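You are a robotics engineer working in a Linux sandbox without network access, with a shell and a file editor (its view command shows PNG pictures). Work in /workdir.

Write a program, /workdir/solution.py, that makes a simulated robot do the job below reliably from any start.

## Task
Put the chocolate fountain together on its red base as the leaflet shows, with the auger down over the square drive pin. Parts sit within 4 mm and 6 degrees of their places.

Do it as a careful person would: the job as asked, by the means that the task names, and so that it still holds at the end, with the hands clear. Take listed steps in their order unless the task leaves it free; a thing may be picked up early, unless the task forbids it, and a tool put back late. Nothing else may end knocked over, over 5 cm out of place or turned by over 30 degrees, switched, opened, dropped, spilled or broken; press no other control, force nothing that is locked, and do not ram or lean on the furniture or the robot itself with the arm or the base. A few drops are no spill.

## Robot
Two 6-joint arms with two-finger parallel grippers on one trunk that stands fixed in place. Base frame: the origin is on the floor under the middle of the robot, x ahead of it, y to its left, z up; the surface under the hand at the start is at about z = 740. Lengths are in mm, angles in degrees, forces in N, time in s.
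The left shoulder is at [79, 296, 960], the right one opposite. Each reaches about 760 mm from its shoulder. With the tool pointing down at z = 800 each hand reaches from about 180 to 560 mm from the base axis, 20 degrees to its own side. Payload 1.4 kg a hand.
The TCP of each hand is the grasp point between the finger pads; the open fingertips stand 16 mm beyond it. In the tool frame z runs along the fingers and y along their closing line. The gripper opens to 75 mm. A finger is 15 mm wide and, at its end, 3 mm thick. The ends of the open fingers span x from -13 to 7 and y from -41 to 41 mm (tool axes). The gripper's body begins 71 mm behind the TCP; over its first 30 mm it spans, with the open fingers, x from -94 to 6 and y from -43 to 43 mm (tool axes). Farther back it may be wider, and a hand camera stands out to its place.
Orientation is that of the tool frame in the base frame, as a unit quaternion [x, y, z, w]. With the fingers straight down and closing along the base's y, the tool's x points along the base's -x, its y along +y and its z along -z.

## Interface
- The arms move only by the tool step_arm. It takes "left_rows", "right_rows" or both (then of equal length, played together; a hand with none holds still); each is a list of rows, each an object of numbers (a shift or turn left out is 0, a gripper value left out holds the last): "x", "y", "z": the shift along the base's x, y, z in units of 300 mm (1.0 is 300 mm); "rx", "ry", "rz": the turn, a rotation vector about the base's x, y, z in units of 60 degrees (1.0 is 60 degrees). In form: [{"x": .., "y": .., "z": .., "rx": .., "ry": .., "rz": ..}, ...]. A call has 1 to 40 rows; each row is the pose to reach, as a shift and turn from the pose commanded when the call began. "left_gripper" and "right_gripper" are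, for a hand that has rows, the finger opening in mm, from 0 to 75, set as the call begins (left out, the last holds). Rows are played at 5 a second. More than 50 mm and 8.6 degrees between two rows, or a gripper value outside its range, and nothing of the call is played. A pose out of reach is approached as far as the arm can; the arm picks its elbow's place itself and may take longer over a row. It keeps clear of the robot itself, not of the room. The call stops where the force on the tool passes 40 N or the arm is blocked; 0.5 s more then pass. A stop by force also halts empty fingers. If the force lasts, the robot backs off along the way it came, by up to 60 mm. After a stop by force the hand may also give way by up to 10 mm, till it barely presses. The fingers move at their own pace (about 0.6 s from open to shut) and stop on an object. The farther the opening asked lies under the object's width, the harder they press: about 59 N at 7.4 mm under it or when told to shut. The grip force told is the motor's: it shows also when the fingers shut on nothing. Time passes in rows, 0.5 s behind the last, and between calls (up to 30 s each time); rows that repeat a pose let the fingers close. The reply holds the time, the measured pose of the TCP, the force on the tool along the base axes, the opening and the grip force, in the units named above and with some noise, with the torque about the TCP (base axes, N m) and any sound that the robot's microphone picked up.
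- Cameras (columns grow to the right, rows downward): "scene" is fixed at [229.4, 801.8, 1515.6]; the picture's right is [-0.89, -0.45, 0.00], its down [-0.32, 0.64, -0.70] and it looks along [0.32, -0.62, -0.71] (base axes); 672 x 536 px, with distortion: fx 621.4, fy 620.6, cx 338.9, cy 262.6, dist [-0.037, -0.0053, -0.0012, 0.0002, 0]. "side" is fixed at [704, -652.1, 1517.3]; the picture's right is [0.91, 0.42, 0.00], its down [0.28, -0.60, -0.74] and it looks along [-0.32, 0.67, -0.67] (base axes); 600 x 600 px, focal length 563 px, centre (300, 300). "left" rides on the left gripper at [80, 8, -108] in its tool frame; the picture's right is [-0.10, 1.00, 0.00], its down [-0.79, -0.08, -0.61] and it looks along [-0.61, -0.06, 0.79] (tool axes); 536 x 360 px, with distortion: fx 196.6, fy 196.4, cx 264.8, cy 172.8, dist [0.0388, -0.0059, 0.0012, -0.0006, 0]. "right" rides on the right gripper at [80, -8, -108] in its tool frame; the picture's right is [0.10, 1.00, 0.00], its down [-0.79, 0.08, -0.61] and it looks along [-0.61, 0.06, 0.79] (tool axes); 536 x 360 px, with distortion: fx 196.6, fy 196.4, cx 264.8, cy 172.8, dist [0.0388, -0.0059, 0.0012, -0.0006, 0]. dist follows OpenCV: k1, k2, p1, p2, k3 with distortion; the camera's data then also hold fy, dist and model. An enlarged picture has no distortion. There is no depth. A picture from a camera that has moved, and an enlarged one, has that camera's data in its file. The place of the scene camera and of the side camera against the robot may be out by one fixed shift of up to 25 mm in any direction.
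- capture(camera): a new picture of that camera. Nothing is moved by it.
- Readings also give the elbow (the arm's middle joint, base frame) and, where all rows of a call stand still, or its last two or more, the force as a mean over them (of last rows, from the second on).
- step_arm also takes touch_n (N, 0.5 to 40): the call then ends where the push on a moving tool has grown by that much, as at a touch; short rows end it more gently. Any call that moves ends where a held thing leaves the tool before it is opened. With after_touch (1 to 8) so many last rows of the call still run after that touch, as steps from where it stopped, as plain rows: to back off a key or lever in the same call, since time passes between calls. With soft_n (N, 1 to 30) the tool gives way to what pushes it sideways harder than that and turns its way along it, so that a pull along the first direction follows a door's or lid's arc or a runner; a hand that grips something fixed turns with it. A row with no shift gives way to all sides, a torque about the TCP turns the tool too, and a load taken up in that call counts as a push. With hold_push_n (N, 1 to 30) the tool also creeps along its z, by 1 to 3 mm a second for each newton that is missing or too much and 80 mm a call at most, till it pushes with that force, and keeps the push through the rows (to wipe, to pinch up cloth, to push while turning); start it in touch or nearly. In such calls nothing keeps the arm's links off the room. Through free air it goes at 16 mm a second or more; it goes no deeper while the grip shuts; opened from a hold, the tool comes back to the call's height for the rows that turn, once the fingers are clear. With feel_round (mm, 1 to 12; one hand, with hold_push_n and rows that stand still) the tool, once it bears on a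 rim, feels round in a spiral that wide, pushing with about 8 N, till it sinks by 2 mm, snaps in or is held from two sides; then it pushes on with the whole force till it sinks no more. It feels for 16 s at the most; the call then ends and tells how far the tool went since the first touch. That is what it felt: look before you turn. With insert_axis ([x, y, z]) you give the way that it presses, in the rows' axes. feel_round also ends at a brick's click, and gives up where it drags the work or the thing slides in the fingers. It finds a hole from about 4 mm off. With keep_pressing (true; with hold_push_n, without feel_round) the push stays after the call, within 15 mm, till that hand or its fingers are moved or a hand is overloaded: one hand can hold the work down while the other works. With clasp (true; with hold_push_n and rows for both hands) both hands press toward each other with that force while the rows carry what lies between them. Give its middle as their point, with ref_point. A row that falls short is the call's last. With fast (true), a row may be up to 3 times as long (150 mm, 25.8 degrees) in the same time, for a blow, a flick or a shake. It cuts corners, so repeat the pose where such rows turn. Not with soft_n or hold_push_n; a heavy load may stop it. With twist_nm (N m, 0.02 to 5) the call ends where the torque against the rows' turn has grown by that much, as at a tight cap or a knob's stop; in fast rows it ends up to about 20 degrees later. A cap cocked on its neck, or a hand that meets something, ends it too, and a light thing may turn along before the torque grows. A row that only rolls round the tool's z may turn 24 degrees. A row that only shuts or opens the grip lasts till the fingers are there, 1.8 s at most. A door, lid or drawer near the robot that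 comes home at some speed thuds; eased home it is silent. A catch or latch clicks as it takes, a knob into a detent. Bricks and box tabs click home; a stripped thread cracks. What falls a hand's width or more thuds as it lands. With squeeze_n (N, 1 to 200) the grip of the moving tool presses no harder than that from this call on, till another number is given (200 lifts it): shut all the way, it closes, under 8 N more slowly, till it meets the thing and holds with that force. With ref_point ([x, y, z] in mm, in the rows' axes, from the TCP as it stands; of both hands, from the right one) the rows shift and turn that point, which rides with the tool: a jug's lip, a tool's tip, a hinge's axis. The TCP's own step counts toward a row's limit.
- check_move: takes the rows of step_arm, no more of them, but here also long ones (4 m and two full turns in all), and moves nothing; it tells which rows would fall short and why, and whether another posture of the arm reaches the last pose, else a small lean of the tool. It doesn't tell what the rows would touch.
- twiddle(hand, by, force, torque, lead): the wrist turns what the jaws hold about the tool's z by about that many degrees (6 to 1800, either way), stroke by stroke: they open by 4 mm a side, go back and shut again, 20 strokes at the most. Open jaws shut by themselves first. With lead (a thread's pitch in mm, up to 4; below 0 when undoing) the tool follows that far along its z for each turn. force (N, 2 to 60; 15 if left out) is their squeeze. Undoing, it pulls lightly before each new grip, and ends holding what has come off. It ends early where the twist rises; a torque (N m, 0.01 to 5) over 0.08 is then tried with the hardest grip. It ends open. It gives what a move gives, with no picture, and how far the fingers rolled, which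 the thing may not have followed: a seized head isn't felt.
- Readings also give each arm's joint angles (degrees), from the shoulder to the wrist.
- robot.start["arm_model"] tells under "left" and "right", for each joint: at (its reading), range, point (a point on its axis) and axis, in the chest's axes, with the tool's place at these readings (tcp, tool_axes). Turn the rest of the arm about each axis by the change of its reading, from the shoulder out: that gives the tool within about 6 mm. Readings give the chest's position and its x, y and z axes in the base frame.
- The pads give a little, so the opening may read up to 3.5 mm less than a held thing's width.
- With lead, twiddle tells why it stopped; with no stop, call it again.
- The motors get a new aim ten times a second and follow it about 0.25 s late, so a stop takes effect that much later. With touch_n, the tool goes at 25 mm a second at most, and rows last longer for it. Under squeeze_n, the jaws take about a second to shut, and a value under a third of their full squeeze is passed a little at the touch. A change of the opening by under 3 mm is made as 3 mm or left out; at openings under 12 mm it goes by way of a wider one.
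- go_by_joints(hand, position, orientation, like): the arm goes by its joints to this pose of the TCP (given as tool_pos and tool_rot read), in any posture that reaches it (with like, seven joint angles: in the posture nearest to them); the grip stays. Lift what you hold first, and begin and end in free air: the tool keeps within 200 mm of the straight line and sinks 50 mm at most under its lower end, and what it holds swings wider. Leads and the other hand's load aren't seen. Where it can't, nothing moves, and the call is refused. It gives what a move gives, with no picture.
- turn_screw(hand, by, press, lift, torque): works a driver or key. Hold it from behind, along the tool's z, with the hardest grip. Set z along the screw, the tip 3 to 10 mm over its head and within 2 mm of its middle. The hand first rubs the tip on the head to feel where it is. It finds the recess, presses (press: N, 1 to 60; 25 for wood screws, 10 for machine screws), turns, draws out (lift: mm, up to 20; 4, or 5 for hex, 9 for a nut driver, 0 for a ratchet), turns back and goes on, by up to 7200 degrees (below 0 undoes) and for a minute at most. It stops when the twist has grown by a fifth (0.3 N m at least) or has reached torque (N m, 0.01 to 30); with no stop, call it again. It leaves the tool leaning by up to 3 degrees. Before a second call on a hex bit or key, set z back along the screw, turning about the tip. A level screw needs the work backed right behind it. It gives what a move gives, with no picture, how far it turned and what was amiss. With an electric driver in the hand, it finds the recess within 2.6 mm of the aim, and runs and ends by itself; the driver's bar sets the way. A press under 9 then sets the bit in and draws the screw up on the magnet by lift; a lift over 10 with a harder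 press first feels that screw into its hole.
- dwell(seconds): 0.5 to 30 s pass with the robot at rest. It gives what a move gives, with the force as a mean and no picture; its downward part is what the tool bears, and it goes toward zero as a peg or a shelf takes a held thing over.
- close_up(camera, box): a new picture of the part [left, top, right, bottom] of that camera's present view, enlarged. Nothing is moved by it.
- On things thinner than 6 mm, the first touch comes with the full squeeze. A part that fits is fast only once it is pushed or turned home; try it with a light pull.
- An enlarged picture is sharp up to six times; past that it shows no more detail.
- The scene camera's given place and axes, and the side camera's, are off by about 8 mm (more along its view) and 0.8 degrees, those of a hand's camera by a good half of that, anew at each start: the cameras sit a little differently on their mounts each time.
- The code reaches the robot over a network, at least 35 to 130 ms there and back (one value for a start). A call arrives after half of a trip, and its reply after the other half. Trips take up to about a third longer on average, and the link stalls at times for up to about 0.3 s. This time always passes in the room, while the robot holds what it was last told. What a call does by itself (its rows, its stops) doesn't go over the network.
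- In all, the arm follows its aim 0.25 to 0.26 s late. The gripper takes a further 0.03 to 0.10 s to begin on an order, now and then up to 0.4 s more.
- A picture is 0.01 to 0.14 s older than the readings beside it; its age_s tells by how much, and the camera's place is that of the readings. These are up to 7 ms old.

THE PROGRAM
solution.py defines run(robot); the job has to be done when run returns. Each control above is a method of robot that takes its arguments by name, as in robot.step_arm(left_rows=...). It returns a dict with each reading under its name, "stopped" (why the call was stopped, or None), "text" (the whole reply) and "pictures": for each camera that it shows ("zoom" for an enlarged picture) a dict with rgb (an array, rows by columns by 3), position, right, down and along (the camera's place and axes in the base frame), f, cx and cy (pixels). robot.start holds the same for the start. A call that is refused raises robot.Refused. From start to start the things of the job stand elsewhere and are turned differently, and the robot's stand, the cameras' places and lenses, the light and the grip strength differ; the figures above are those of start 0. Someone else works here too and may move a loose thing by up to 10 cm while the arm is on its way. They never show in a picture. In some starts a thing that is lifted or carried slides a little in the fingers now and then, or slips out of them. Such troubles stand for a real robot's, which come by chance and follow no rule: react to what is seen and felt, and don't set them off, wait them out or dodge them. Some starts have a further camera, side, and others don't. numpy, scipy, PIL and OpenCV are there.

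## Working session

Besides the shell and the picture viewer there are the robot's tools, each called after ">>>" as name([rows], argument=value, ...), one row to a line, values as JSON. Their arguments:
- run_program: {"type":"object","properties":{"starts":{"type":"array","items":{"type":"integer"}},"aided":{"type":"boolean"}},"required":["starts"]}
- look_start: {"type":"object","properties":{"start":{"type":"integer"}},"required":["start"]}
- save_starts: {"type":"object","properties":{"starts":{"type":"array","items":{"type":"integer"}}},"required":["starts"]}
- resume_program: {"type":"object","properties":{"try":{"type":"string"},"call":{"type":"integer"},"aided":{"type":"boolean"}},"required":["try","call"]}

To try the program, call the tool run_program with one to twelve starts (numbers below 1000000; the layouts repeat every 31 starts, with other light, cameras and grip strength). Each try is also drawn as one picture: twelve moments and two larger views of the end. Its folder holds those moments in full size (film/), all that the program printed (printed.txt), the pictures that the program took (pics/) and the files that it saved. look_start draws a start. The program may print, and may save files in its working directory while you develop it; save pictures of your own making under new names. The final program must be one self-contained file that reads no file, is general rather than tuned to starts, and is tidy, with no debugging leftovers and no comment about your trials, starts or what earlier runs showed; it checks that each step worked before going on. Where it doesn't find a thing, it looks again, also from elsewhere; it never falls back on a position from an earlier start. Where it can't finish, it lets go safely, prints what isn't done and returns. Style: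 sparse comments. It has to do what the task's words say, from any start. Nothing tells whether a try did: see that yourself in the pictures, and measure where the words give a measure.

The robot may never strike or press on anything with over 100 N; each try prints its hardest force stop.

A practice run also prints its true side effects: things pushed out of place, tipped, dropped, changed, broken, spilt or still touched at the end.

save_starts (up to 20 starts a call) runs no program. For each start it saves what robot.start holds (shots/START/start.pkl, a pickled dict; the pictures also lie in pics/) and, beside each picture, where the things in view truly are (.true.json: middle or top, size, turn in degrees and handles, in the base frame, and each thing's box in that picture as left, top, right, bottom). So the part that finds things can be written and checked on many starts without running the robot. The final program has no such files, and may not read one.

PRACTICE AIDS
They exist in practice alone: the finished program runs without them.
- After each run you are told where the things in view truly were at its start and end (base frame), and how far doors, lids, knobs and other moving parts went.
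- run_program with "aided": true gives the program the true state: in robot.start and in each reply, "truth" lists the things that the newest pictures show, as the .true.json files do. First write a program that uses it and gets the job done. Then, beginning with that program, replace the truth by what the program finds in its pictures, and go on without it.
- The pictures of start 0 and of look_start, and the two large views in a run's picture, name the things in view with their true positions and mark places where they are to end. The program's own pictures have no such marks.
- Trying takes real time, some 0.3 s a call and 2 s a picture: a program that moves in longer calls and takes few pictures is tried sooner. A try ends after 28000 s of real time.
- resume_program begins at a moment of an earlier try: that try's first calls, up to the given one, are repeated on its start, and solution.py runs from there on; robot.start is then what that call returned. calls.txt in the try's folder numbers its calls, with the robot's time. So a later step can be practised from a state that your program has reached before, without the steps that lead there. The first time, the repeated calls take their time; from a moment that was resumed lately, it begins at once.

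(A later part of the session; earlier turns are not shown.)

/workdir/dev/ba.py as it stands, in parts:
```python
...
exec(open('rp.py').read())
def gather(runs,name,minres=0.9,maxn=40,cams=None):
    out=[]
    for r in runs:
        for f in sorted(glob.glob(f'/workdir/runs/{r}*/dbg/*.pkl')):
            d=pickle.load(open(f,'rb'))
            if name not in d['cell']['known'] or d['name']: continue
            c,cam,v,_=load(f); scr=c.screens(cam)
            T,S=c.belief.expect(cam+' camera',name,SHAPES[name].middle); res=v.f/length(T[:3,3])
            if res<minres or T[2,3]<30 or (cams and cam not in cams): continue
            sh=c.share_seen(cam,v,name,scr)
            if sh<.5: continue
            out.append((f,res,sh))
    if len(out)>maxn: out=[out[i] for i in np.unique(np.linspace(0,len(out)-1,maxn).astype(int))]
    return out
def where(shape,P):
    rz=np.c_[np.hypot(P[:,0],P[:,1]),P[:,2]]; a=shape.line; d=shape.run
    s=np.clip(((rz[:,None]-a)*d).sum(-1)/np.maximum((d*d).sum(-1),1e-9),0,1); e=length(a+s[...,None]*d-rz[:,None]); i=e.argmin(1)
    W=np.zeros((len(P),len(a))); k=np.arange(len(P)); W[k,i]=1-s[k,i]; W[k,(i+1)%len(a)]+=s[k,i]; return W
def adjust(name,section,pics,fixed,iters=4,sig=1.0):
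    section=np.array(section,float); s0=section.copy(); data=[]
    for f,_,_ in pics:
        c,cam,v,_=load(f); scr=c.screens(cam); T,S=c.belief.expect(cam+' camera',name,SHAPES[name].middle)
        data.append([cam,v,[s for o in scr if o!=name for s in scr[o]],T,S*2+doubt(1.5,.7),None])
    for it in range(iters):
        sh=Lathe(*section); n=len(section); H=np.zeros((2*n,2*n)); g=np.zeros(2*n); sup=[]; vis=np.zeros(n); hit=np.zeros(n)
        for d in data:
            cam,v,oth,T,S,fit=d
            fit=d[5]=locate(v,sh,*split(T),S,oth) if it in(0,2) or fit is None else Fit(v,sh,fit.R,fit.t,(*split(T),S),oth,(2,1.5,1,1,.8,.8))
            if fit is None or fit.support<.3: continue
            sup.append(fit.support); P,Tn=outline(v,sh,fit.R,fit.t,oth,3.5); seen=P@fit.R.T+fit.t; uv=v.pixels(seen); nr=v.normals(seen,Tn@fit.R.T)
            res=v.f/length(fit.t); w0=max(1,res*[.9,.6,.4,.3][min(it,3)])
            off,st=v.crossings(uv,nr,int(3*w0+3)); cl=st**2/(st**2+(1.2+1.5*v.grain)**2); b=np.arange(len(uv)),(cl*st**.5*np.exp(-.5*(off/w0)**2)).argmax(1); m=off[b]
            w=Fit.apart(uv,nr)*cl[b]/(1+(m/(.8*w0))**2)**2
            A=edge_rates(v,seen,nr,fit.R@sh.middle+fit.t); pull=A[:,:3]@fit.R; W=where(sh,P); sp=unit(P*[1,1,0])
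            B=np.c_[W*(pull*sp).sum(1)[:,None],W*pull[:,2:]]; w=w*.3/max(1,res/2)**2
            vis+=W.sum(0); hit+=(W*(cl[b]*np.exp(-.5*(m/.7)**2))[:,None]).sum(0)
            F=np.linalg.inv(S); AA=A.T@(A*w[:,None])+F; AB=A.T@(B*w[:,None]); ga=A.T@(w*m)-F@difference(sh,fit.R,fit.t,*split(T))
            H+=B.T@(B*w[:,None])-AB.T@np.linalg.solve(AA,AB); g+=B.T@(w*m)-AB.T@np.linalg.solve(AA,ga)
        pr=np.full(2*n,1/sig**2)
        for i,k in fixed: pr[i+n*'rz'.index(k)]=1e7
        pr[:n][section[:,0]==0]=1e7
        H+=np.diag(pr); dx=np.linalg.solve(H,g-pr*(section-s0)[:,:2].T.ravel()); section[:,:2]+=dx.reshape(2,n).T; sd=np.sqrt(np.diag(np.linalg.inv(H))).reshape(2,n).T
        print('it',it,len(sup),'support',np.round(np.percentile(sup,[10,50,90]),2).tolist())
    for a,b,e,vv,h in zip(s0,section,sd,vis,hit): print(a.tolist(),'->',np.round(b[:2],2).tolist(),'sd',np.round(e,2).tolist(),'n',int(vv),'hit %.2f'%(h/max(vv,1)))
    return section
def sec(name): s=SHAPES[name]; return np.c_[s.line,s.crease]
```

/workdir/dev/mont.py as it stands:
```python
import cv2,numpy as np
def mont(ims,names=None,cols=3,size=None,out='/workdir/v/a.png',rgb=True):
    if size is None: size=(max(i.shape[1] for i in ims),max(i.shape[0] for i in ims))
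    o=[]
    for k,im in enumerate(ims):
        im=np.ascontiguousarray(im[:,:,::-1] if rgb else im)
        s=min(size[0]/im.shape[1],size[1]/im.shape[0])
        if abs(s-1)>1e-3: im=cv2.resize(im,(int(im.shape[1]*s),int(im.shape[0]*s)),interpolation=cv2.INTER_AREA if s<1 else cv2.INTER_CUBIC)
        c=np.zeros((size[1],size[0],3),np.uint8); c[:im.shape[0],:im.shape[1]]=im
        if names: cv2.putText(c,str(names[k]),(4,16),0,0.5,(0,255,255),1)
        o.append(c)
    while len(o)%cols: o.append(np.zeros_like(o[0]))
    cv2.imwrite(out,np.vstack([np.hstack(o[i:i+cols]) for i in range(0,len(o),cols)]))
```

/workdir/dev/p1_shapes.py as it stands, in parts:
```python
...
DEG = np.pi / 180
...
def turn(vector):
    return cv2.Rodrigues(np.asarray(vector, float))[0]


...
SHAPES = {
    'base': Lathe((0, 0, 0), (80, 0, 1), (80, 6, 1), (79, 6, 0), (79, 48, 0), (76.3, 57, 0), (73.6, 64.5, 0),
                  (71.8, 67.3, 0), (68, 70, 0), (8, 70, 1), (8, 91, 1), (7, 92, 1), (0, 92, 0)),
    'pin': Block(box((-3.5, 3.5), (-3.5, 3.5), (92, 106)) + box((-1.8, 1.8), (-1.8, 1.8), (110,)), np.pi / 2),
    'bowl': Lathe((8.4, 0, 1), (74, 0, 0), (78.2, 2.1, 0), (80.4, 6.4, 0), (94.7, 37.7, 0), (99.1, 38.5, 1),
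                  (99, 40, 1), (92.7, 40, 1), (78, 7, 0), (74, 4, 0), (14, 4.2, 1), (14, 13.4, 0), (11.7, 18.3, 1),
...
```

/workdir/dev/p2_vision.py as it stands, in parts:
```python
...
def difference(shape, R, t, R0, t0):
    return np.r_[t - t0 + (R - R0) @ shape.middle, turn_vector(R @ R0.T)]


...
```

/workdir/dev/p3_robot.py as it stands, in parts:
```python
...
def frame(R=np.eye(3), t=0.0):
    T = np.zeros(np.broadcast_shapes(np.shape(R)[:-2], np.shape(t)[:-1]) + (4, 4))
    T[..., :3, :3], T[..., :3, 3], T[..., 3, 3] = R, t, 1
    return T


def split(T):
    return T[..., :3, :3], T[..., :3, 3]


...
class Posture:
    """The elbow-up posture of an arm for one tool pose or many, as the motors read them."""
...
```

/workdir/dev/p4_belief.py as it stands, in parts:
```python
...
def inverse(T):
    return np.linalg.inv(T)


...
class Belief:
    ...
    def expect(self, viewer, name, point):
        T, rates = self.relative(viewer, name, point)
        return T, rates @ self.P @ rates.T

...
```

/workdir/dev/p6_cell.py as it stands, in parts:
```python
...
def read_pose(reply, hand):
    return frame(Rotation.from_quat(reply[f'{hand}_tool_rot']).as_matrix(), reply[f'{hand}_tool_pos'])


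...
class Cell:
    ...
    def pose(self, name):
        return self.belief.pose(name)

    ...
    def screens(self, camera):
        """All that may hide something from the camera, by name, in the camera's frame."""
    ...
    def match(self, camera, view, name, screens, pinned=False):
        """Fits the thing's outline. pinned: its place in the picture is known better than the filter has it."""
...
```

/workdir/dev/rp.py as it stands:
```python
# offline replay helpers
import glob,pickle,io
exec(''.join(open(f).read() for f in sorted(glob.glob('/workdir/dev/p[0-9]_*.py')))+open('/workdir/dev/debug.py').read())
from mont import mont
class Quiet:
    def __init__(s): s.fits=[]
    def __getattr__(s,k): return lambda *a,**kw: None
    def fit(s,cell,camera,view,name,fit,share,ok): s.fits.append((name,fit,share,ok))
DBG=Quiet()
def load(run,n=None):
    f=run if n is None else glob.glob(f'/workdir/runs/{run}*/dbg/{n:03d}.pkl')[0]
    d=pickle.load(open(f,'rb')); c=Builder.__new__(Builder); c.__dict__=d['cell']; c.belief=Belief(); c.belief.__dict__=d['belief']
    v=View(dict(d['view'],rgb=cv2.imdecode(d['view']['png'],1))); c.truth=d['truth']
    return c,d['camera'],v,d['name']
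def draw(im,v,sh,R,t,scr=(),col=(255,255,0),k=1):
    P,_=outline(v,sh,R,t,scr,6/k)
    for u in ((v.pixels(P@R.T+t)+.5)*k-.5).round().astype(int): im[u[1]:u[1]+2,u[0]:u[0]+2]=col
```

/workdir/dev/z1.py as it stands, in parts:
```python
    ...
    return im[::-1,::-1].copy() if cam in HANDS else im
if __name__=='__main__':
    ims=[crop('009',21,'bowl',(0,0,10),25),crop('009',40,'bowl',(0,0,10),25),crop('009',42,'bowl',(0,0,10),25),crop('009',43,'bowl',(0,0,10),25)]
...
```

```bash
cd /workdir/runs; awk '/===== short/,/===== small/' 010_start11/log.txt | tail -36 | cut -c1-150; for s in 4 8 19; do echo $s; grep TRUE 010_start$s/log.txt | tac | awk '!s[$3 $4]++' | awk '$3!=p{print} {p=$3}' | cut -c1-90; done; grep -h ' 5r.*op 7[45]' 010_start{4,8,11,19}/log.txt | grep -E '\[ ?-?0\. +-?0\. +-?0\.\]' | cut -c1-100
```

```text
415  mv l 1r [ 0.8 -0.3 -5.2] err [ 1.8 -1.   3. ] [-0.2 -0.5 -0.1] F [0 0 0] op 34.8
415   off [ 2.1 -1.3 13.8] rot [-0.2 -0.5 -0.1] sd [0.55, 0.58, 0.55] lag 2.9
416    TRUE short tube [402.0, 195.0, 951.0] [913.0, 989.0] tilt 0 yaw 70.0
416  mv l 1r [-1.7  1.1 -4.5] err [ 0.8 -0.6 -1.2] [ 0.1  0.1 -0. ] F [2 0 2] op 34.8
416   off [ 0.7 -0.5  8. ] rot [ 0.1  0.1 -0. ] sd [0.6, 0.63, 0.6] lag 1.4
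417    TRUE short tube [402.0, 195.0, 947.0] [909.0, 985.0] tilt 0 yaw 70.0
417  mv l 1r [-0.8  0.5 -3. ] err [ 0.2 -0.  -0.5] [ 0.  -0.   0.1] F [0 0 0] op 34.8
417   off [ 0.2 -0.   4.5] rot [ 0.  -0.   0.1] sd [0.64, 0.67, 0.64] lag 0.6
418    TRUE short tube [402.0, 195.0, 945.0] [906.0, 983.0] tilt 0 yaw 70.0
418  mv l 1r [-0.2  0.  -3. ] err [-0.  -0.7  0.4] [ 0. -0. -0.] F [2 0 0] op 34.8
418   off [ 0.  -0.7  1.9] rot [ 0. -0. -0.] sd [0.68, 0.71, 0.68] lag 0.7
419    TRUE short tube [403.0, 195.0, 943.0] [905.0, 981.0] tilt 0 yaw 70.0
419  mv l 1r [-0.   0.7 -3. ] err [ 1.1 -0.   1.3] [ 0.  -0.4 -0. ] F [ 2 -1  2] op 34.8
419   off [ 1.4 -0.   0.3] rot [ 0.  -0.4 -0. ] sd [0.72, 0.74, 0.71] lag 1.8
420  mv l 1r [-1.1  0.  -3. ] err [1.1 0.1 3. ] [-0.  -0.5 -0. ] F [1 0 2] op 34.8
420   off [1.6 0.1 0.3] rot [-0.  -0.5 -0. ] sd [0.72, 0.75, 0.72] lag 4.5
421  mv l 1r [-1.1 -0.1 -3. ] err [1.  0.2 2.9] [-0.1 -0.6  0.1] F [-1  0  2] op 34.8
421   off [1.5 0.1 0.2] rot [-0.1 -0.6  0.1] sd [0.73, 0.75, 0.73] lag 7.1
422  mv l 1r [-0.9 -0.2 -2.9] err [0.9 0.2 2.7] [-0.1 -0.6 -0.1] F [-2  1  4] op 34.8
422   off [1.5 0.1 0. ] rot [-0.1 -0.6 -0.1] sd [0.74, 0.76, 0.74] lag 9.6
423  mv l 1r [0.  0.  5.8] err [-1.3  0.5 -5.5] [ 0.   0.4 -0. ] F [-2  0  0] op 34.8
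428 pic 135 left x2.4 bo91/19/s3n8 lati74/35/s2n8 shtu75/97/s0n16 le88/16/s1n4 pebl71/100/s2n3 cr59/64/s1n2
428 pic 136 right x2.6 !bo86/42/s8n7 lati74/66/s1n6 shtu73/71/s1n7
428 pic 137 scene x5.3 !bo51/53/s9n5 lati81/76/s2n5 shtu77/76/s1n8
428 pic 138 side x5.8 lati86/40/s3n4
428   off [ 0.3 -0.4 -0.5] rot [-0.1 -0.2 -0.1] sd [0.22, 0.26, 0.23] 
429    TRUE short tube [401.0, 198.0, 943.0] [903.0, 983.0] tilt 4 yaw 70.0
429  mv l 5r [ 0. -0.  0.] err [-0.4 -0.2 -1.8] [0.1 0.5 0.1] F [-1  0  0] op 74.8
430  mv l 4r [-24.1   6.6  70. ] err [-1.1  0.6 -2.1] [ 0.2  0.7 -0.1] F [-1  0 -2] op 74.8
435 pic 139 left x2.8 bo94/25/s4n8 lati85/40/s3n7 !shtu46/100/s8n12 pebl68/100/s3n3 cr64/57/s1n3
435 pic 140 right x2.5 !bo87/42/s8n7 lati76/67/s1n6 !shtu41/100/s5n7
435 pic 141 scene x6.0 !bo48/31/s8n4 lati71/53/s2n4 au66/17/s1n1 !shtu81/100/s13n14
435 pic 142 side x6.0 lati82/27/s2n4 shtu39/28/s1n7
435   off [-0.2  0.3  1.8] rot [-0.2 -0.1  0. ] sd [0.33, 0.28, 1.21] 
435 STATE short tube cpu 48 auger [  6.1 -20.7  -0.3] yaw -120.3; base [  5.2 -21.7   0.1]; bowl [  5.  -21.5   0.4]; crown [  2.4 -22.3   0.3]; large
435 ===== small tier
4
580    TRUE small tier [336.0, 207.0, 947.0] [928.0, 966.0] tilt 0 yaw 127.0
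580    TRUE short tube [336.0, 206.0, 943.0] [905.0, 981.0] tilt 0 yaw 33.0
579    TRUE crown [335.0, 206.0, 986.0] [970.0, 1001.0] tilt 0 yaw -136.0
356    TRUE large tier [336.0, 207.0, 874.0] [854.0, 894.0] tilt 0 yaw 132.0
269    TRUE long tube [337.0, 206.0, 867.0] [814.0, 919.0] tilt 1 yaw -93.0
170    TRUE auger [336.0, 207.0, 905.0] [832.0, 979.0] tilt 0 yaw -104.0
 99    TRUE bowl [336.0, 207.0, 831.0] [810.0, 853.0] tilt 1 yaw -125.0
8
445    TRUE small tier [501.0, -44.0, 758.0] [740.0, 776.0] tilt 0 yaw 38.0
405    TRUE short tube [393.0, 321.0, 944.0] [906.0, 982.0] tilt 0 yaw 7.0
321    TRUE large tier [394.0, 320.0, 875.0] [855.0, 895.0] tilt 0 yaw -35.0
236    TRUE long tube [393.0, 320.0, 868.0] [815.0, 920.0] tilt 0 yaw 22.0
218    TRUE auger [393.0, 321.0, 905.0] [832.0, 978.0] tilt 1 yaw -96.0
122    TRUE peg block [506.0, 523.0, 755.0] [740.0, 770.0] tilt 0 yaw -87.0
122    TRUE auger [507.0, 524.0, 854.0] [781.0, 928.0] tilt 1 yaw -88.0
 93    TRUE bowl [392.0, 321.0, 830.0] [810.0, 850.0] tilt 0 yaw -158.0
19
352    TRUE short tube [710.0, 235.0, 805.0] [766.0, 843.0] tilt 2 yaw 3.0
309    TRUE large tier [519.0, 281.0, 874.0] [854.0, 894.0] tilt 0 yaw 11.0
222    TRUE long tube [519.0, 280.0, 868.0] [815.0, 920.0] tilt 0 yaw 8.0
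134    TRUE auger [519.0, 279.0, 905.0] [832.0, 978.0] tilt 0 yaw -79.0
109    TRUE peg block [667.0, 388.0, 755.0] [740.0, 770.0] tilt 0 yaw -101.0
109    TRUE auger [668.0, 389.0, 854.0] [781.0, 928.0] tilt 1 yaw -101.0
 75    TRUE bowl [519.0, 280.0, 831.0] [810.0, 853.0] tilt 0 yaw 50.0
110  mv l 5r [ 0. -0.  0.] err [ 0.7  0.6 -0.6] [ 0.2 -0.1  0.3] F [-1  0  0] op 74.9
181  mv l 5r [-0.  0. -0.] err [ 0.3  0.4 -6.2] [ 0.5  1.2 -0.1] F [ 0 -1  0] op 74.9
278  mv l 5r [0. 0. 0.] err [-0.   0.3 -1.7] [0.2 0.4 0. ] F [0 0 0] op 74.9
362  mv l 5r [ 0. -0.  0.] err [-0.1  0.3 -0.7] [0.2 0.3 0. ] F [ 0  0 -1] op 74.6
445  mv l 5r [-0. -0.  0.] err [ 0.2 -0.4 -0.7] [-0.2  0.1 -0.3] F [0 0 1] op 74.6
518  mv l 5r [ 0. -0.  0.] err [-0.9  0.2 -1.9] [0.1 0.8 0.1] F [-1  0 -1] op 74.9
590  mv l 5r [0. 0. 0.] err [-1.4  0.1 -3.7] [0.3 1.1 0.1] F [-1  0  0] op 74.9
 93  mv l 5r [0. 0. 0.] err [6.3 0.7 3.8] [ 0.  -1.6 -0. ] F [0 0 0] op 74.9
158  mv l 5r [0. 0. 0.] err [-1.2 -2.7 -1.9] [-0.7  0.9 -0.4] F [-1 -1  0] op 74.6
247  mv l 5r [-0. -0.  0.] err [-0.8  0.2  1.8] [-0.1 -0.  -0. ] F [-1  0  0] op 74.4
332  mv l 5r [-0.  0.  0.] err [-2.  -0.3  0.2] [0.1 0.5 0. ] F [ 0  1 -1] op 74.9
415  mv l 5r [-0.  0. -0.] err [-0.3  0.3  0.1] [-0.   0.3 -0.1] F [0 0 0] op 74.9
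104  mv l 5r [ 0.  0. -0.] err [-0.4 -0.1  0.9] [-0.  -0.   0.1] F [1 0 1] op 75.1
170  mv l 5r [0. 0. 0.] err [-0.  -1.4 -2. ] [-0.1  0.6  0. ] F [ 0 -1  0] op 74.5
259  mv l 5r [ 0.  0. -0.] err [-0.8 -0.4  1.2] [ 0.  -0.1 -0.3] F [0 0 1] op 75.1
342  mv l 5r [ 0. -0.  0.] err [-0.3  0.4  1.1] [ 0.1 -0.  -0.1] F [1 0 0] op 74.8
429  mv l 5r [ 0. -0.  0.] err [-0.4 -0.2 -1.8] [0.1 0.5 0.1] F [-1  0  0] op 74.8
495  mv l 5r [ 0.  0. -0.] err [-0.   0.1  1.3] [-0.  -0.1  0.1] F [0 0 1] op 75.1
555  mv l 5r [ 0. -0.  0.] err [-15.9   4.2 -20.6] [1.6 5.7 0.1] F [0 0 1] op 75.1
 85  mv l 5r [ 0.  0. -0.] err [19.1 -1.3  6.9] [-0.2 -4.3  0. ] F [-1  0  1] op 75.0
145  mv l 5r [ 0. -0.  0.] err [-0.1  0.2  2.1] [ 0.1 -0.2 -0. ] F [-1  0  1] op 75.0
233  mv l 5r [0. 0. 0.] err [ 0.6 -0.1  1.7] [-0.1  0.  -0. ] F [-1  0  0] op 74.7
319  mv l 5r [0. 0. 0.] err [-0.5 -0.2  1. ] [-0.1  0.2 -0.2] F [ 0  0 -1] op 75.0
```

```bash
cd /workdir/dev; cat > f1.py <<'E'
exec(open('rp.py').read())
def recs(run):
    f=open(glob.glob(f'/workdir/runs/{run}*/moves.pkl')[0],'rb'); o=[]
    while True:
        try: o.append(pickle.load(f))
        except EOFError: return o
def series(run,hand='left'):
    R=recs(run); C=read_pose(R[0][3],hand); out=[]
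    for n,k,kw,r in R[1:]:
        rows=kw.get(hand+'_rows')
        if rows:
            w=rows[-1]; C=frame(turn(np.array([w.get(a,0) for a in('rx','ry','rz')])*60*DEG)@C[:3,:3],C[:3,3]+300*np.array([w.get(a,0) for a in 'xyz']))
            if r['stopped']: C=read_pose(r,hand)
        T=read_pose(r,hand); out.append((n,len(rows or []),Posture(hand,C).angles/DEG,Posture(hand,T).angles/DEG,C,T,r))
    return out
if __name__=='__main__':
    import matplotlib; matplotlib.use('Agg'); import matplotlib.pyplot as plt
    S=series('010_start4')[:260]; n=[s[0] for s in S]; qc=np.array([s[2] for s in S]); q=np.array([s[3] for s in S])
    fig,ax=plt.subplots(6,1,figsize=(16,11))
    for j in range(6):
        d=np.r_[0,np.diff(q[:,j])]; ax[j].plot(n,q[:,j]-qc[:,j],'k-',lw=.4); ax[j].scatter(n,q[:,j]-qc[:,j],c=np.where(d>.03,'r',np.where(d<-.03,'b','gray')),s=14); ax[j].grid()
    plt.tight_layout(); plt.savefig('/workdir/v/a.png',dpi=90)
E
python3 f1.py
```

```text
Traceback (most recent call last):
  File "/workdir/dev/f1.py", line 17, in <module>
    import matplotlib; matplotlib.use('Agg'); import matplotlib.pyplot as plt
    ^^^^^^^^^^^^^^^^^
ModuleNotFoundError: No module named 'matplotlib'
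```

```bash
cd /workdir/dev; cat >> mont.py <<'E'
def plots(panels,w=1500,h=180,out='/workdir/v/a.png'):
    ims=[]
    for title,x,y,cols in panels:
        im=np.full((h,w,3),255,np.uint8); x=np.array(x,float); y=np.array(y,float); lo,hi=np.percentile(y,[1,99]); m=(hi-lo)*.15+1e-6; lo-=m; hi+=m
        X=(50+(x-x.min())/np.ptp(x)*(w-60)).astype(int); Y=lambda v:(h-(np.array(v)-lo)/(hi-lo)*h).astype(int)
        st=10**np.floor(np.log10((hi-lo)/3)); st*=[k for k in(1,2,5,10) if (hi-lo)/st/k<8][0]
        for g in np.arange(np.ceil(lo/st),hi/st)*st: cv2.line(im,(45,int(Y(g))),(w,int(Y(g))),(220,220,220)); cv2.putText(im,f'{g:.2g}',(2,int(Y(g))+4),0,.4,(0,0,0))
        for a,b,c in zip(X,Y(y),cols): cv2.circle(im,(int(a),int(b)),2,c,-1)
        cv2.putText(im,title,(60,14),0,.5,(0,0,0)); im[-1]=0; ims.append(im)
    cv2.imwrite(out,np.vstack(ims))
E
head -3 mont.py; python3 - <<'E'
s=open('f1.py').read(); s=s[:s.index("    import matplotlib")]+"""    from mont import plots
    S=series('010_start4')[:280]; n=[s[0] for s in S]; qc=np.array([s[2] for s in S]); q=np.array([s[3] for s in S]); P=[]
    for j in range(6):
        d=np.r_[0,np.diff(q[:,j])]; P.append((f'j{j}',n,q[:,j]-qc[:,j],[(0,0,255) if a>.03 else (255,0,0) if a<-.03 else (150,150,150) for a in d]))
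    plots(P)
"""
open('f1.py','w').write(s)
E
python3 f1.py
```

```text
import cv2,numpy as np
def mont(ims,names=None,cols=3,size=None,out='/workdir/v/a.png',rgb=True):
    if size is None: size=(max(i.shape[1] for i in ims),max(i.shape[0] for i in ims))
```

View /workdir/v/a.png

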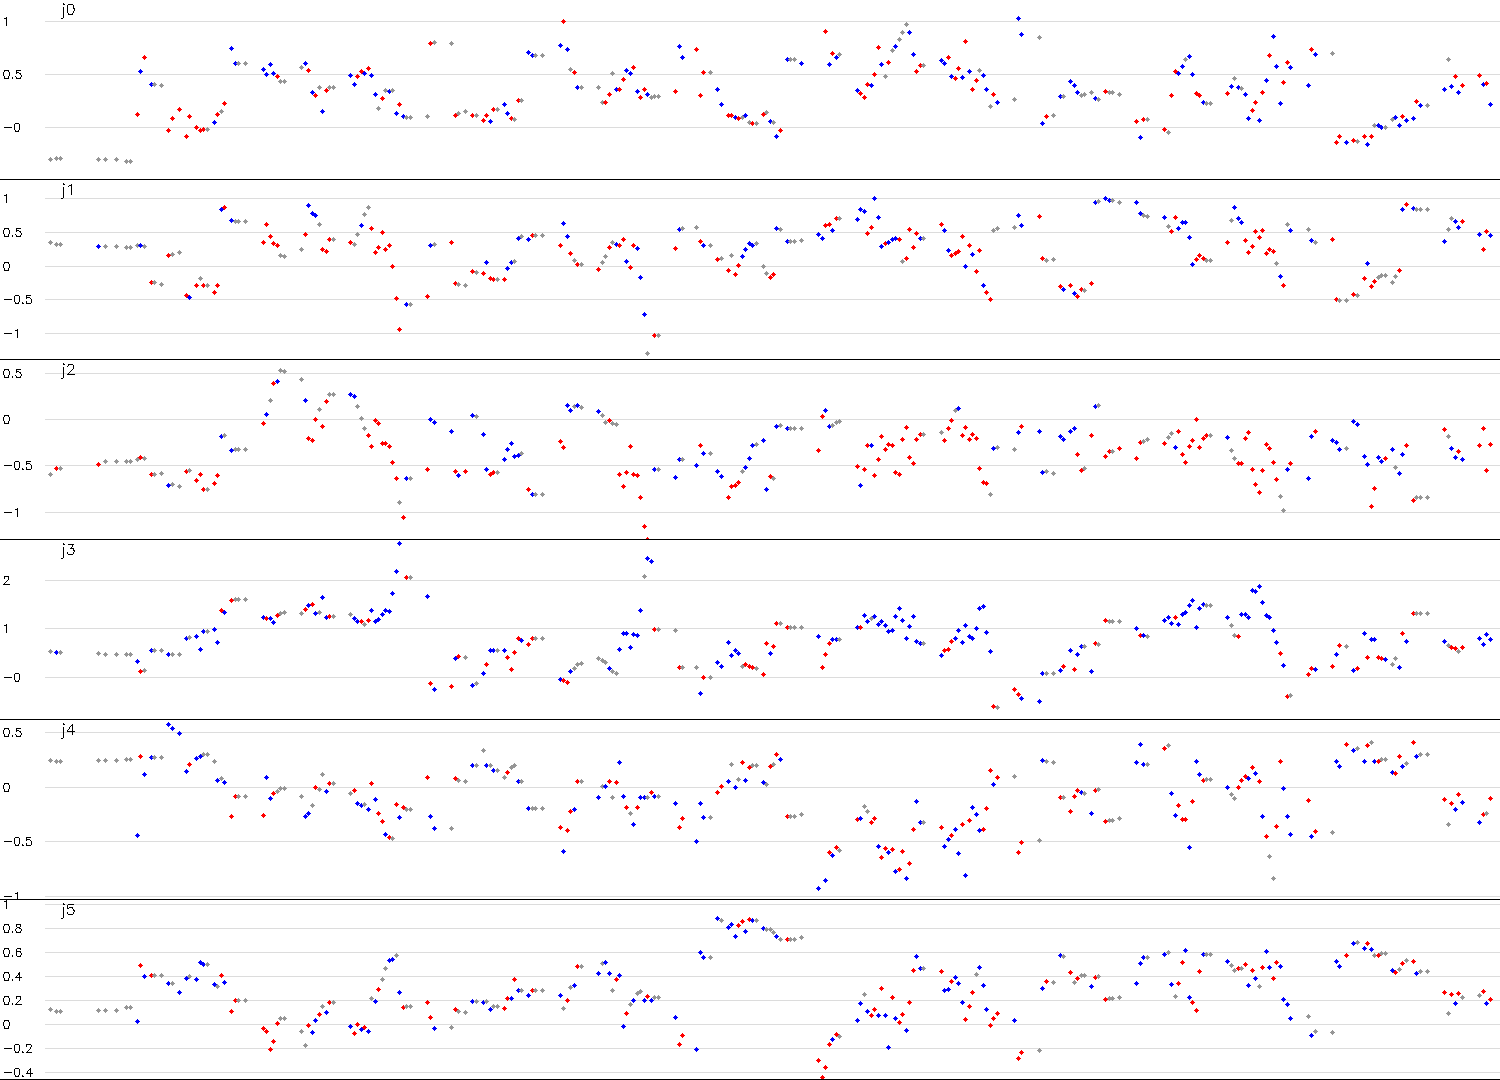

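```bash
cd /workdir/dev; python3 t_plan.py | cut -c1-125; grep -B14 -A1 -m1 '5r.*op 75.0' ../runs/010_start19/log.txt | grep -v pic | cut -c1-130
```

```text
0  -0.0 t30 d-2   |-1.0 t57 d-21  |-0.5 t63 d-3   |-2.3 t52 d9    |-3.7 t41 d-36  |-1.3 t51 d-3   |NO - -0         1.4s
1  -0.0 t30 d-3   |-0.1 t57 d-4   |-1.7 t66 d-30  |-2.2 t52 d3    |-4.7 t47 d-74  |-0.2 t51 d2    |NO - -0         1.3s
2  -0.0 t30 d3    |-3.2 t54 d-55  |-2.9 t60 d-41  |-2.2 t52 d-3   |-0.8 t41 d-27  |-0.0 t45 d3    |-0.0 t45 d-3    1.4s
3  -0.0 t30 d-0   |-1.2 t66 d-11  |-2.4 t63 d-40  |-2.5 t52 d17   |-0.2 t56 d-1   |NO - -0        |-0.4 t42 d27    1.3s
4  -0.2 t27 d23   |-3.3 t45 d14   |-2.4 t60 d1    |-2.4 t52 d-11  |-0.0 t47 d-5   |-0.4 t36 d4    |-0.7 t39 d34    1.4s
5  -0.0 t30 d-0   |-0.2 t57 d-12  |-1.8 t63 d37   |-2.2 t52 d-3   |-0.1 t47 d9    |NO - -0        |NO - -0         1.4s
6  -0.0 t30 d1    |-0.3 t57 d-13  |-0.5 t63 d-0   |-2.2 t52 d4    |-0.0 t47 d2    |NO - -0        |-0.0 t45 d3     1.3s
7  -0.0 t30 d5    |-0.5 t57 d-21  |-2.6 t60 d-36  |-5.7 t55 d-50  |-0.0 t47 d1    |-0.1 t45 d-9   |-0.2 t45 d0     1.4s
8  -0.1 t30 d18   |-0.2 t57 d-8   |-1.2 t60 d2    |-3.7 t52 d-25  |-1.5 t35 d-28  |-0.0 t45 d0    |-2.0 t33 d68    1.4s
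9  -0.3 t27 d14   |-0.8 t57 d-12  |-2.2 t60 d-1   |-11.8 t46 d-91 |-0.0 t47 d-2   |-0.0 t45 d-2   |-0.4 t42 d26    1.3s
10 -0.2 t27 d25   |-1.0 t57 d15   |NO -3 -3       |-3.2 t55 d-28  |-1.1 t41 d31   |-0.0 t48 d1    |-0.1 t42 d13    1.6s
11 -0.0 t30 d2    |-0.5 t57 d10   |-1.0 t63 d-17  |-2.4 t52 d-2   |-0.7 t38 d-19  |-0.0 t45 d-0   |-0.1 t45 d9     1.3s
12 -0.0 t30 d2    |-0.6 t57 d-16  |-0.5 t63 d2    |-2.7 t52 d18   |NO -9 -        |-0.1 t51 d-0   |-0.1 t45 d13    1.3s
13 -0.0 t30 d1    |-0.1 t57 d-2   |-0.8 t63 d-1   |-3.0 t52 d22   |-0.0 t47 d7    |-0.0 t45 d-2   |-2.5 t36 d68    1.3s
14 -0.1 t27 d18   |-0.2 t57 d-5   |-0.5 t63 d4    |-2.2 t52 d0    |-0.7 t41 d-22  |-1.8 t54 d-0   |-0.0 t45 d2     1.3s
15 -0.0 t30 d-2   |-0.2 t57 d-11  |-0.5 t63 d-1   |-2.4 t52 d1    |-0.1 t50 d12   |-0.1 t51 d1    |NO - -          1.4s
16 -0.0 t30 d0    |-0.7 t57 d-16  |-1.6 t66 d-32  |-2.2 t52 d-3   |-0.2 t56 d-2   |-6.0 t57 d1    |-2.6 t51 d7     1.1s
17 -0.0 t30 d-4   |-1.1 t57 d-35  |-3.3 t63 d51   |-2.2 t52 d-3   |-0.0 t47 d3    |-0.0 t45 d3    |NO - -0         1.4s
18 -0.0 t30 d4    |-0.7 t57 d-21  |-1.1 t63 d-20  |-2.4 t52 d16   |-2.5 t41 d44   |-0.0 t45 d0    |NO - -0         1.4s
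19 -0.0 t30 d2    |-1.9 t51 d-20  |-0.5 t63 d2    |-2.4 t52 d9    |-3.4 t59 d39   |-0.0 t45 d1    |-0.0 t45 d3     1.3s
20 -0.1 t24 d12   |-1.5 t57 d-33  |-1.0 t63 d2    |-2.4 t52 d16   |-0.1 t47 d-12  |-0.0 t45 d-4   |-0.2 t45 d1     1.3s
21 -0.0 t30 d2    |-0.2 t60 d-9   |NO -5 -        |-3.4 t55 d31   |-0.4 t59 d3    |-0.0 t45 d-4   |-0.0 t45 d2     1.3s
22 -0.1 t36 d0    |-0.8 t57 d-24  |-2.6 t63 d-39  |-2.2 t52 d3    |-1.0 t44 d41   |-0.0 t45 d-1   |-0.1 t45 d-11   1.2s
23 -0.0 t30 d-1   |-0.3 t57 d-17  |-1.0 t63 d1    |-2.2 t52 d5    |-11.1 t62 d79  |-0.0 t45 d-0   |-0.1 t45 d-12   1.5s
24 -0.0 t30 d-2   |-0.6 t57 d-17  |-5.7 t60 d-70  |-2.3 t52 d13   |-0.7 t41 d-26  |-5.0 t57 d0    |-0.3 t45 d-5    1.3s
25 -0.0 t30 d-2   |-0.1 t57 d-2   |-6.7 t66 d-63  |-2.4 t52 d13   |-0.9 t41 d-28  |-0.0 t48 d-2   |-3.0 t51 d12    1.3s
26 -0.2 t39 d4    |-1.6 t66 d-18  |-1.0 t63 d-12  |-2.2 t52 d-2   |-0.3 t44 d-7   |-0.0 t45 d0    |-0.0 t45 d2     1.2s
27 -0.0 t30 d9    |-1.1 t57 d-29  |-0.6 t63 d-2   |-2.5 t52 d-8   |-0.1 t47 d12   |-0.0 t45 d-1   |-0.0 t45 d1     1.4s
28 -0.0 t30 d-1   |-3.6 t72 d-8   |-3.2 t63 d45   |-2.9 t55 d23   |-1.1 t38 d-27  |-0.0 t45 d3    |-0.5 t45 d22    1.1s
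29 -0.0 t30 d-2   |-0.7 t57 d-1   |-1.0 t66 d-19  |-2.2 t52 d-3   |-0.4 t59 d-0   |-0.0 t45 d3    |-0.4 t48 d-2    1.1s
30 -0.0 t30 d10   |-0.1 t57 d1    |-0.5 t63 d-0   |-2.2 t52 d1    |-6.7 t44 d56   |-0.0 t45 d-3   |NO - -0         1.3s
 75   off [-2.5 -0.5  2.9] rot [ 0.1  0.5 -0. ] sd [1.49, 1.07, 1.09] lag 0.0
 76  mv l 1r [ 2.3  0.6 -3. ] err [-2.  -0.1  1.3] [-0.   0.5  0. ] F [-5  1  0] op 27.6
 76   off [-2.2 -0.1  1.1] rot [-0.   0.5  0. ] sd [1.51, 1.09, 1.11] lag 1.0
 77  mv l 1r [ 2.   0.1 -3. ] err [-1.9  0.1  2.6] [-0.   0.5  0. ] F [-5  0  2] op 27.6
 77   off [-2.1  0.1  0.7] rot [-0.   0.5  0. ] sd [1.51, 1.09, 1.11] lag 3.3
 78  mv l 1r [ 1.9 -0.1 -3. ] err [-1.6 -0.6  2.9] [-0.   0.4  0. ] F [-6  1  6] op 27.6
 78   off [-1.8 -0.6  0.6] rot [-0.   0.4  0. ] sd [1.51, 1.09, 1.12] lag 5.9
 79  mv l 1r [ 1.7  0.6 -3. ] err [-1.6  0.7  2.8] [-0.   0.3  0. ] F [-5  0  8] op 27.6
 79   off [-1.7  0.7  0.4] rot [-0.   0.3  0. ] sd [1.52, 1.11, 1.13] lag 8.4
 80  mv l 1r [-0. -0.  5.] err [ 0.   0.4 -4.5] [-0. -0. -0.] F [-3  0  4] op 27.6
 84   off [-1.4  0.2  0.6] rot [-0.1  0.1  0.2] sd [1.28, 0.38, 0.58] 
 85  mv l 5r [ 0.  0. -0.] err [19.1 -1.3  6.9] [-0.2 -4.3  0. ] F [-1  0  1] op 75.0
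 86  mv l 4r [-24.9   2.   70. ] err [ 1.9 -0.5 -5. ] [-0.  -0.2  0. ] F [1 0 0] op 75.0
```

```bash
cd /workdir/dev; cat > z6.py <<'E'
exec(open('rp.py').read())
ims=[]
for r,n in(('010_start11',151),('010_start11',152),('010_start11',154),('010_start11',137)):
    c,cam,v,_=load(r,n); scr=c.screens(cam); im=cv2.resize(v.rgb,None,fx=1.3,fy=1.3,interpolation=cv2.INTER_CUBIC)
    T,S=c.belief.expect(cam+' camera','bowl',SHAPES['bowl'].middle); oth=[s for o in scr if o!='bowl' for s in scr[o]]
    draw(im,v,SHAPES['bowl'],*split(T),oth,(255,255,0),1.3); f=c.match(cam,v,'bowl',scr)
    d=difference(SHAPES['bowl'],f.R,f.t,*split(T)); print(cam,d[:3]@T[:3,:3],d[3:]@T[:3,:3]/DEG,np.sqrt(np.diag(S))[:3],f.support,f.strain, inverse(c.pose('base'))@c.pose('bowl')[:,3])
    ims.append(im)
mont(ims,list(range(4)),cols=2,size=(780,640))
E
python3 z6.py
```

```text
scene [ 1.5 -0.2  1. ] [ 0.5  1.  -0. ] [0.1 0.1 0.5] 0.34873821408957134 8.626063123278357 [-0.1 -0.8 70.3  1. ]
side [-1.7 -1.4  0.8] [ 0.3  0.2 -0. ] [0.1 0.1 0.5] 0.21866557999016642 7.46810528096054 [-0.1 -0.8 70.3  1. ]
right [ 0.6 -3.3  1.1] [ 0.  -0.2  0.2] [0.3 0.3 0.5] 0.8257169769199635 6.2173200477908726 [-0.1 -0.8 70.3  1. ]
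scene [1.5 1.4 1.2] [-0.4  0.8  0. ] [0.1 0.1 0.5] 0.5131546142854246 8.621682271205934 [-0.1 -0.8 70.3  1. ]
```

View /workdir/v/a.png

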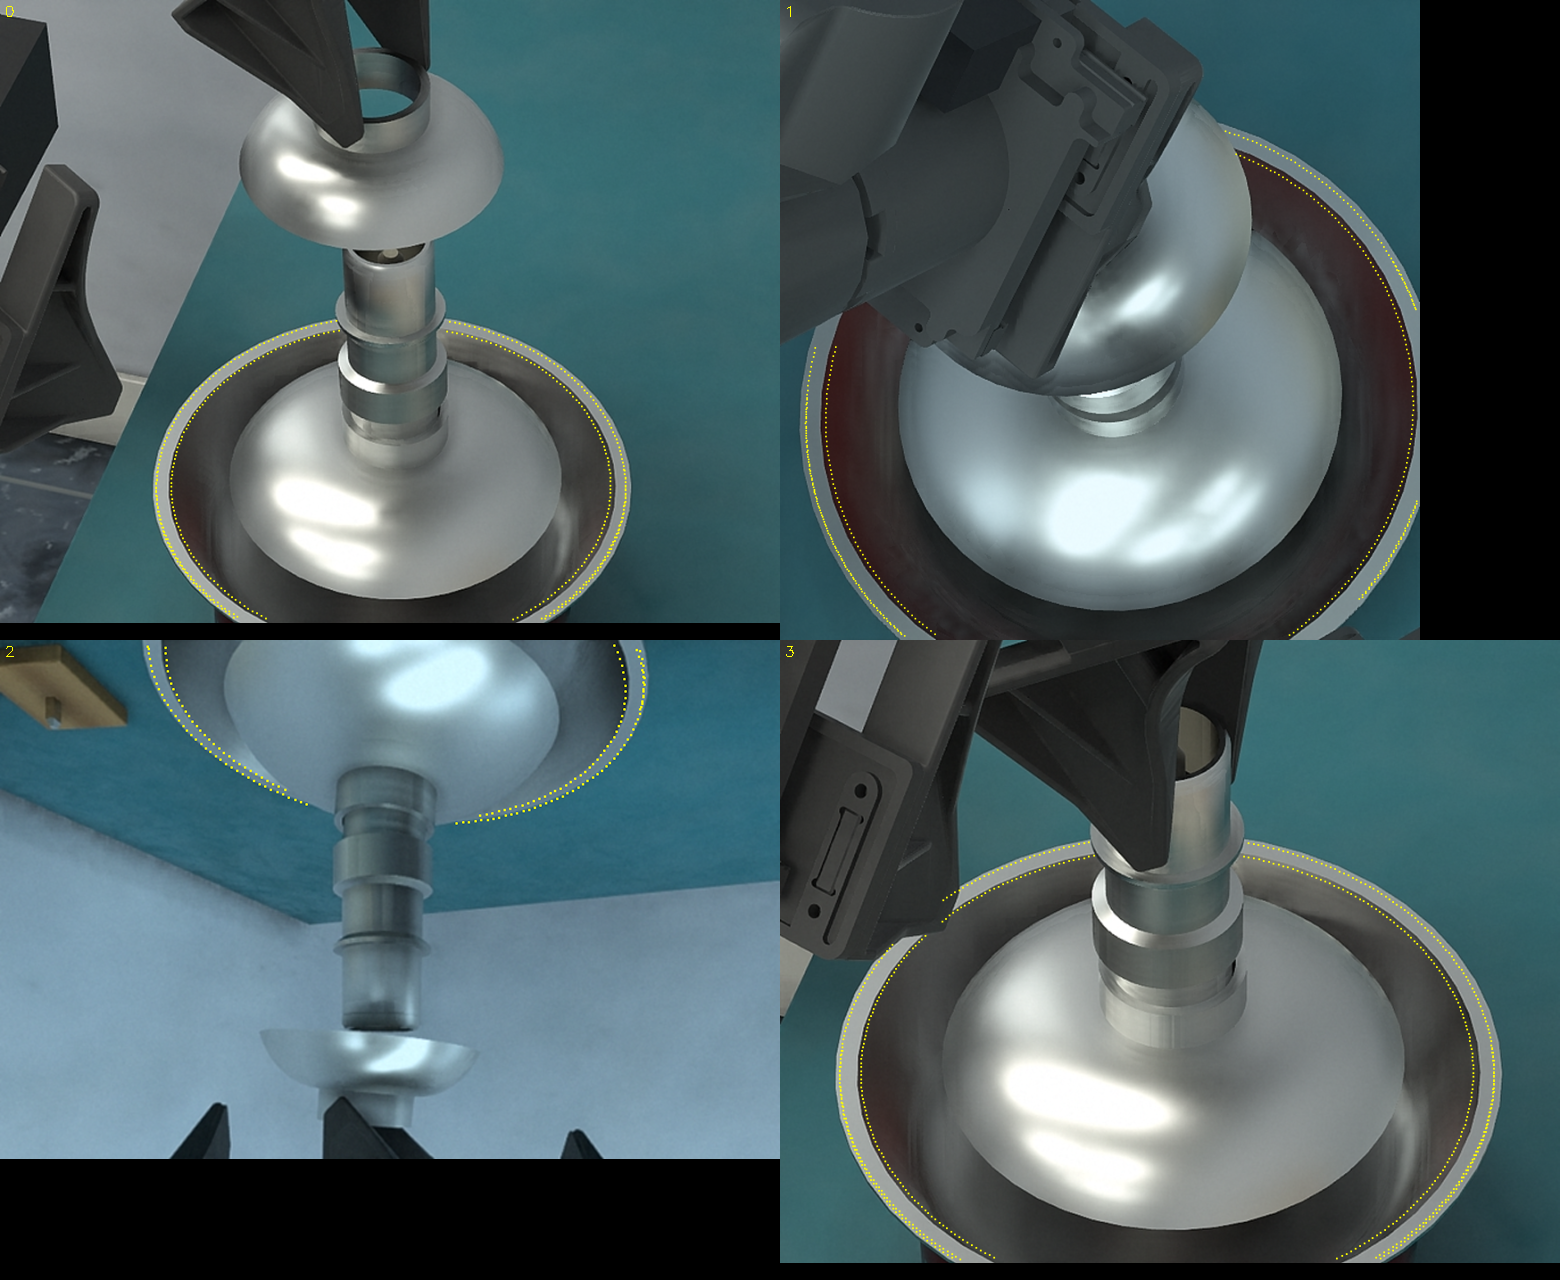

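```bash
cd /workdir/dev; sed -i 's/S\*2+doubt(1.5,.7)/S*2+doubt(*LOOSE_)/; s/^def gather/LOOSE_=(1.5,.7)\ndef gather/' ba.py; cat > z2.py <<'E'
exec(open('ba.py').read())
LOOSE_=(.7,.3)
p=[q for q in gather(['010_start4','010_start11','010_start8','010_start19'],'bowl',.7,400) if int(q[0][-7:-4])>75][::3]; print(len(p))
s=sec('bowl'); s[1:8,0]*=1.01
adjust('bowl',s,p,[(0,'z'),(1,'z')],4)
p=gather(['010_start4','010_start11','010_start8','010_start19','009','010_start13'],'base',.6,60); print(len(p))
adjust('base',sec('base'),p,[(0,'z'),(1,'z')],4)
E
time python3 z2.py | grep -v ' n 0 '
```

```text
19
it 0 19 support [0.7, 0.79, 0.88]
it 1 19 support [0.74, 0.86, 0.93]
it 2 19 support [0.76, 0.87, 0.93]
it 3 19 support [0.77, 0.87, 0.93]
[78.982, 2.1, 0.0] -> [77.46, 0.63] sd [0.27, 0.32] n 891 hit 0.19
[81.20400000000001, 6.4, 0.0] -> [80.94, 6.55] sd [0.47, 0.86] n 256 hit 0.69
[95.647, 37.7, 0.0] -> [96.48, 37.28] sd [0.56, 0.91] n 53 hit 0.69
[100.091, 38.5, 1.0] -> [100.68, 37.98] sd [0.05, 0.19] n 2832 hit 0.73
[99.99, 40.0, 1.0] -> [100.79, 39.54] sd [0.03, 0.19] n 6349 hit 0.93
[93.62700000000001, 40.0, 1.0] -> [94.17, 39.52] sd [0.03, 0.19] n 6272 hit 0.91
[14.0, 4.2, 1.0] -> [14.14, 3.56] sd [0.15, 0.28] n 163 hit 0.76
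[14.0, 13.4, 0.0] -> [14.19, 13.86] sd [0.19, 0.72] n 64 hit 0.83
[11.7, 18.3, 1.0] -> [12.01, 17.71] sd [0.21, 0.3] n 131 hit 0.77
[8.3, 18.3, 1.0] -> [8.57, 17.7] sd [0.25, 0.44] n 52 hit 0.72
49
it 0 49 support [0.45, 0.6, 0.78]
it 1 49 support [0.46, 0.63, 0.78]
it 2 49 support [0.48, 0.62, 0.79]
it 3 49 support [0.47, 0.62, 0.78]
[80.0, 0.0, 1.0] -> [79.6, -0.0] sd [0.05, 0.0] n 4860 hit 0.56
[80.0, 6.0, 1.0] -> [79.89, 6.47] sd [0.04, 0.08] n 5620 hit 0.64
[79.0, 6.0, 0.0] -> [78.72, 6.34] sd [0.07, 0.92] n 1200 hit 0.60
[79.0, 48.0, 0.0] -> [78.73, 48.31] sd [0.05, 0.29] n 2025 hit 0.69
[76.3, 57.0, 0.0] -> [75.8, 56.83] sd [0.35, 0.94] n 307 hit 0.69
[73.6, 64.5, 0.0] -> [72.96, 64.51] sd [0.27, 0.52] n 490 hit 0.81
[71.8, 67.3, 0.0] -> [71.13, 67.09] sd [0.34, 0.34] n 576 hit 0.88
[68.0, 70.0, 0.0] -> [68.03, 69.31] sd [0.42, 0.24] n 967 hit 0.82
[8.0, 70.0, 1.0] -> [8.02, 68.86] sd [0.1, 0.2] n 513 hit 0.51
[8.0, 91.0, 1.0] -> [7.89, 90.69] sd [0.13, 0.15] n 530 hit 0.56
[7.0, 92.0, 1.0] -> [6.53, 91.66] sd [0.27, 0.2] n 291 hit 0.39
[0.0, 92.0, 0.0] -> [-0.0, 92.03] sd [1.0, 0.81] n 28 hit 0.14
real	0m33.664s
user	0m33.813s
sys	0m0.699s
```

```bash
cd /workdir/dev; cat > z2.py <<'E'
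exec(open('ba.py').read())
LOOSE_=(3,.7)
p=gather(['010_start4','010_start11','010_start8','010_start19','009'],'bowl',.9,2000); p=[q for q in p if int(q[0][-7:-4])<45][::2]; print(len(p))
adjust('bowl',[(8.5,0,1),(74,0,0),(78,1,0),(81.2,6.5,0),(96.4,38,0),(100.8,38.4,1),(100.9,40,1),(94.25,40,1),(79,7,0),(75,4,0),(14.2,4,1),(14.2,14,0),(12,18,1),(8.5,18,1)],p,[(0,'z'),(6,'r'),(6,'z'),(7,'z')],5)
E
time python3 z2.py | grep -v ' n 0 '
```

```text
54
it 0 54 support [0.66, 0.72, 0.79]
it 1 54 support [0.68, 0.74, 0.82]
it 2 54 support [0.66, 0.75, 0.83]
it 3 54 support [0.66, 0.76, 0.83]
it 4 54 support [0.66, 0.76, 0.83]
[74.0, 0.0, 0.0] -> [73.81, 0.02] sd [0.8, 0.19] n 268 hit 0.79
[78.0, 1.0, 0.0] -> [76.83, 0.91] sd [0.11, 0.1] n 2824 hit 0.32
[81.2, 6.5, 0.0] -> [80.24, 5.54] sd [0.28, 0.45] n 1101 hit 0.79
[96.4, 38.0, 0.0] -> [96.69, 37.64] sd [0.17, 0.18] n 329 hit 0.72
[100.8, 38.4, 1.0] -> [100.84, 38.44] sd [0.02, 0.03] n 6912 hit 0.73
[100.9, 40.0, 1.0] -> [100.9, 40.0] sd [0.0, 0.0] n 14751 hit 0.83
[94.25, 40.0, 1.0] -> [94.32, 40.0] sd [0.01, 0.0] n 13608 hit 0.79
[14.2, 4.0, 1.0] -> [14.11, 3.91] sd [0.06, 0.09] n 1169 hit 0.69
[14.2, 14.0, 0.0] -> [14.19, 14.62] sd [0.08, 0.32] n 452 hit 0.77
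[12.0, 18.0, 1.0] -> [11.93, 18.04] sd [0.05, 0.06] n 1330 hit 0.67
[8.5, 18.0, 1.0] -> [8.33, 17.99] sd [0.07, 0.07] n 755 hit 0.80
real	0m40.799s
user	0m41.802s
sys	0m0.649s
```

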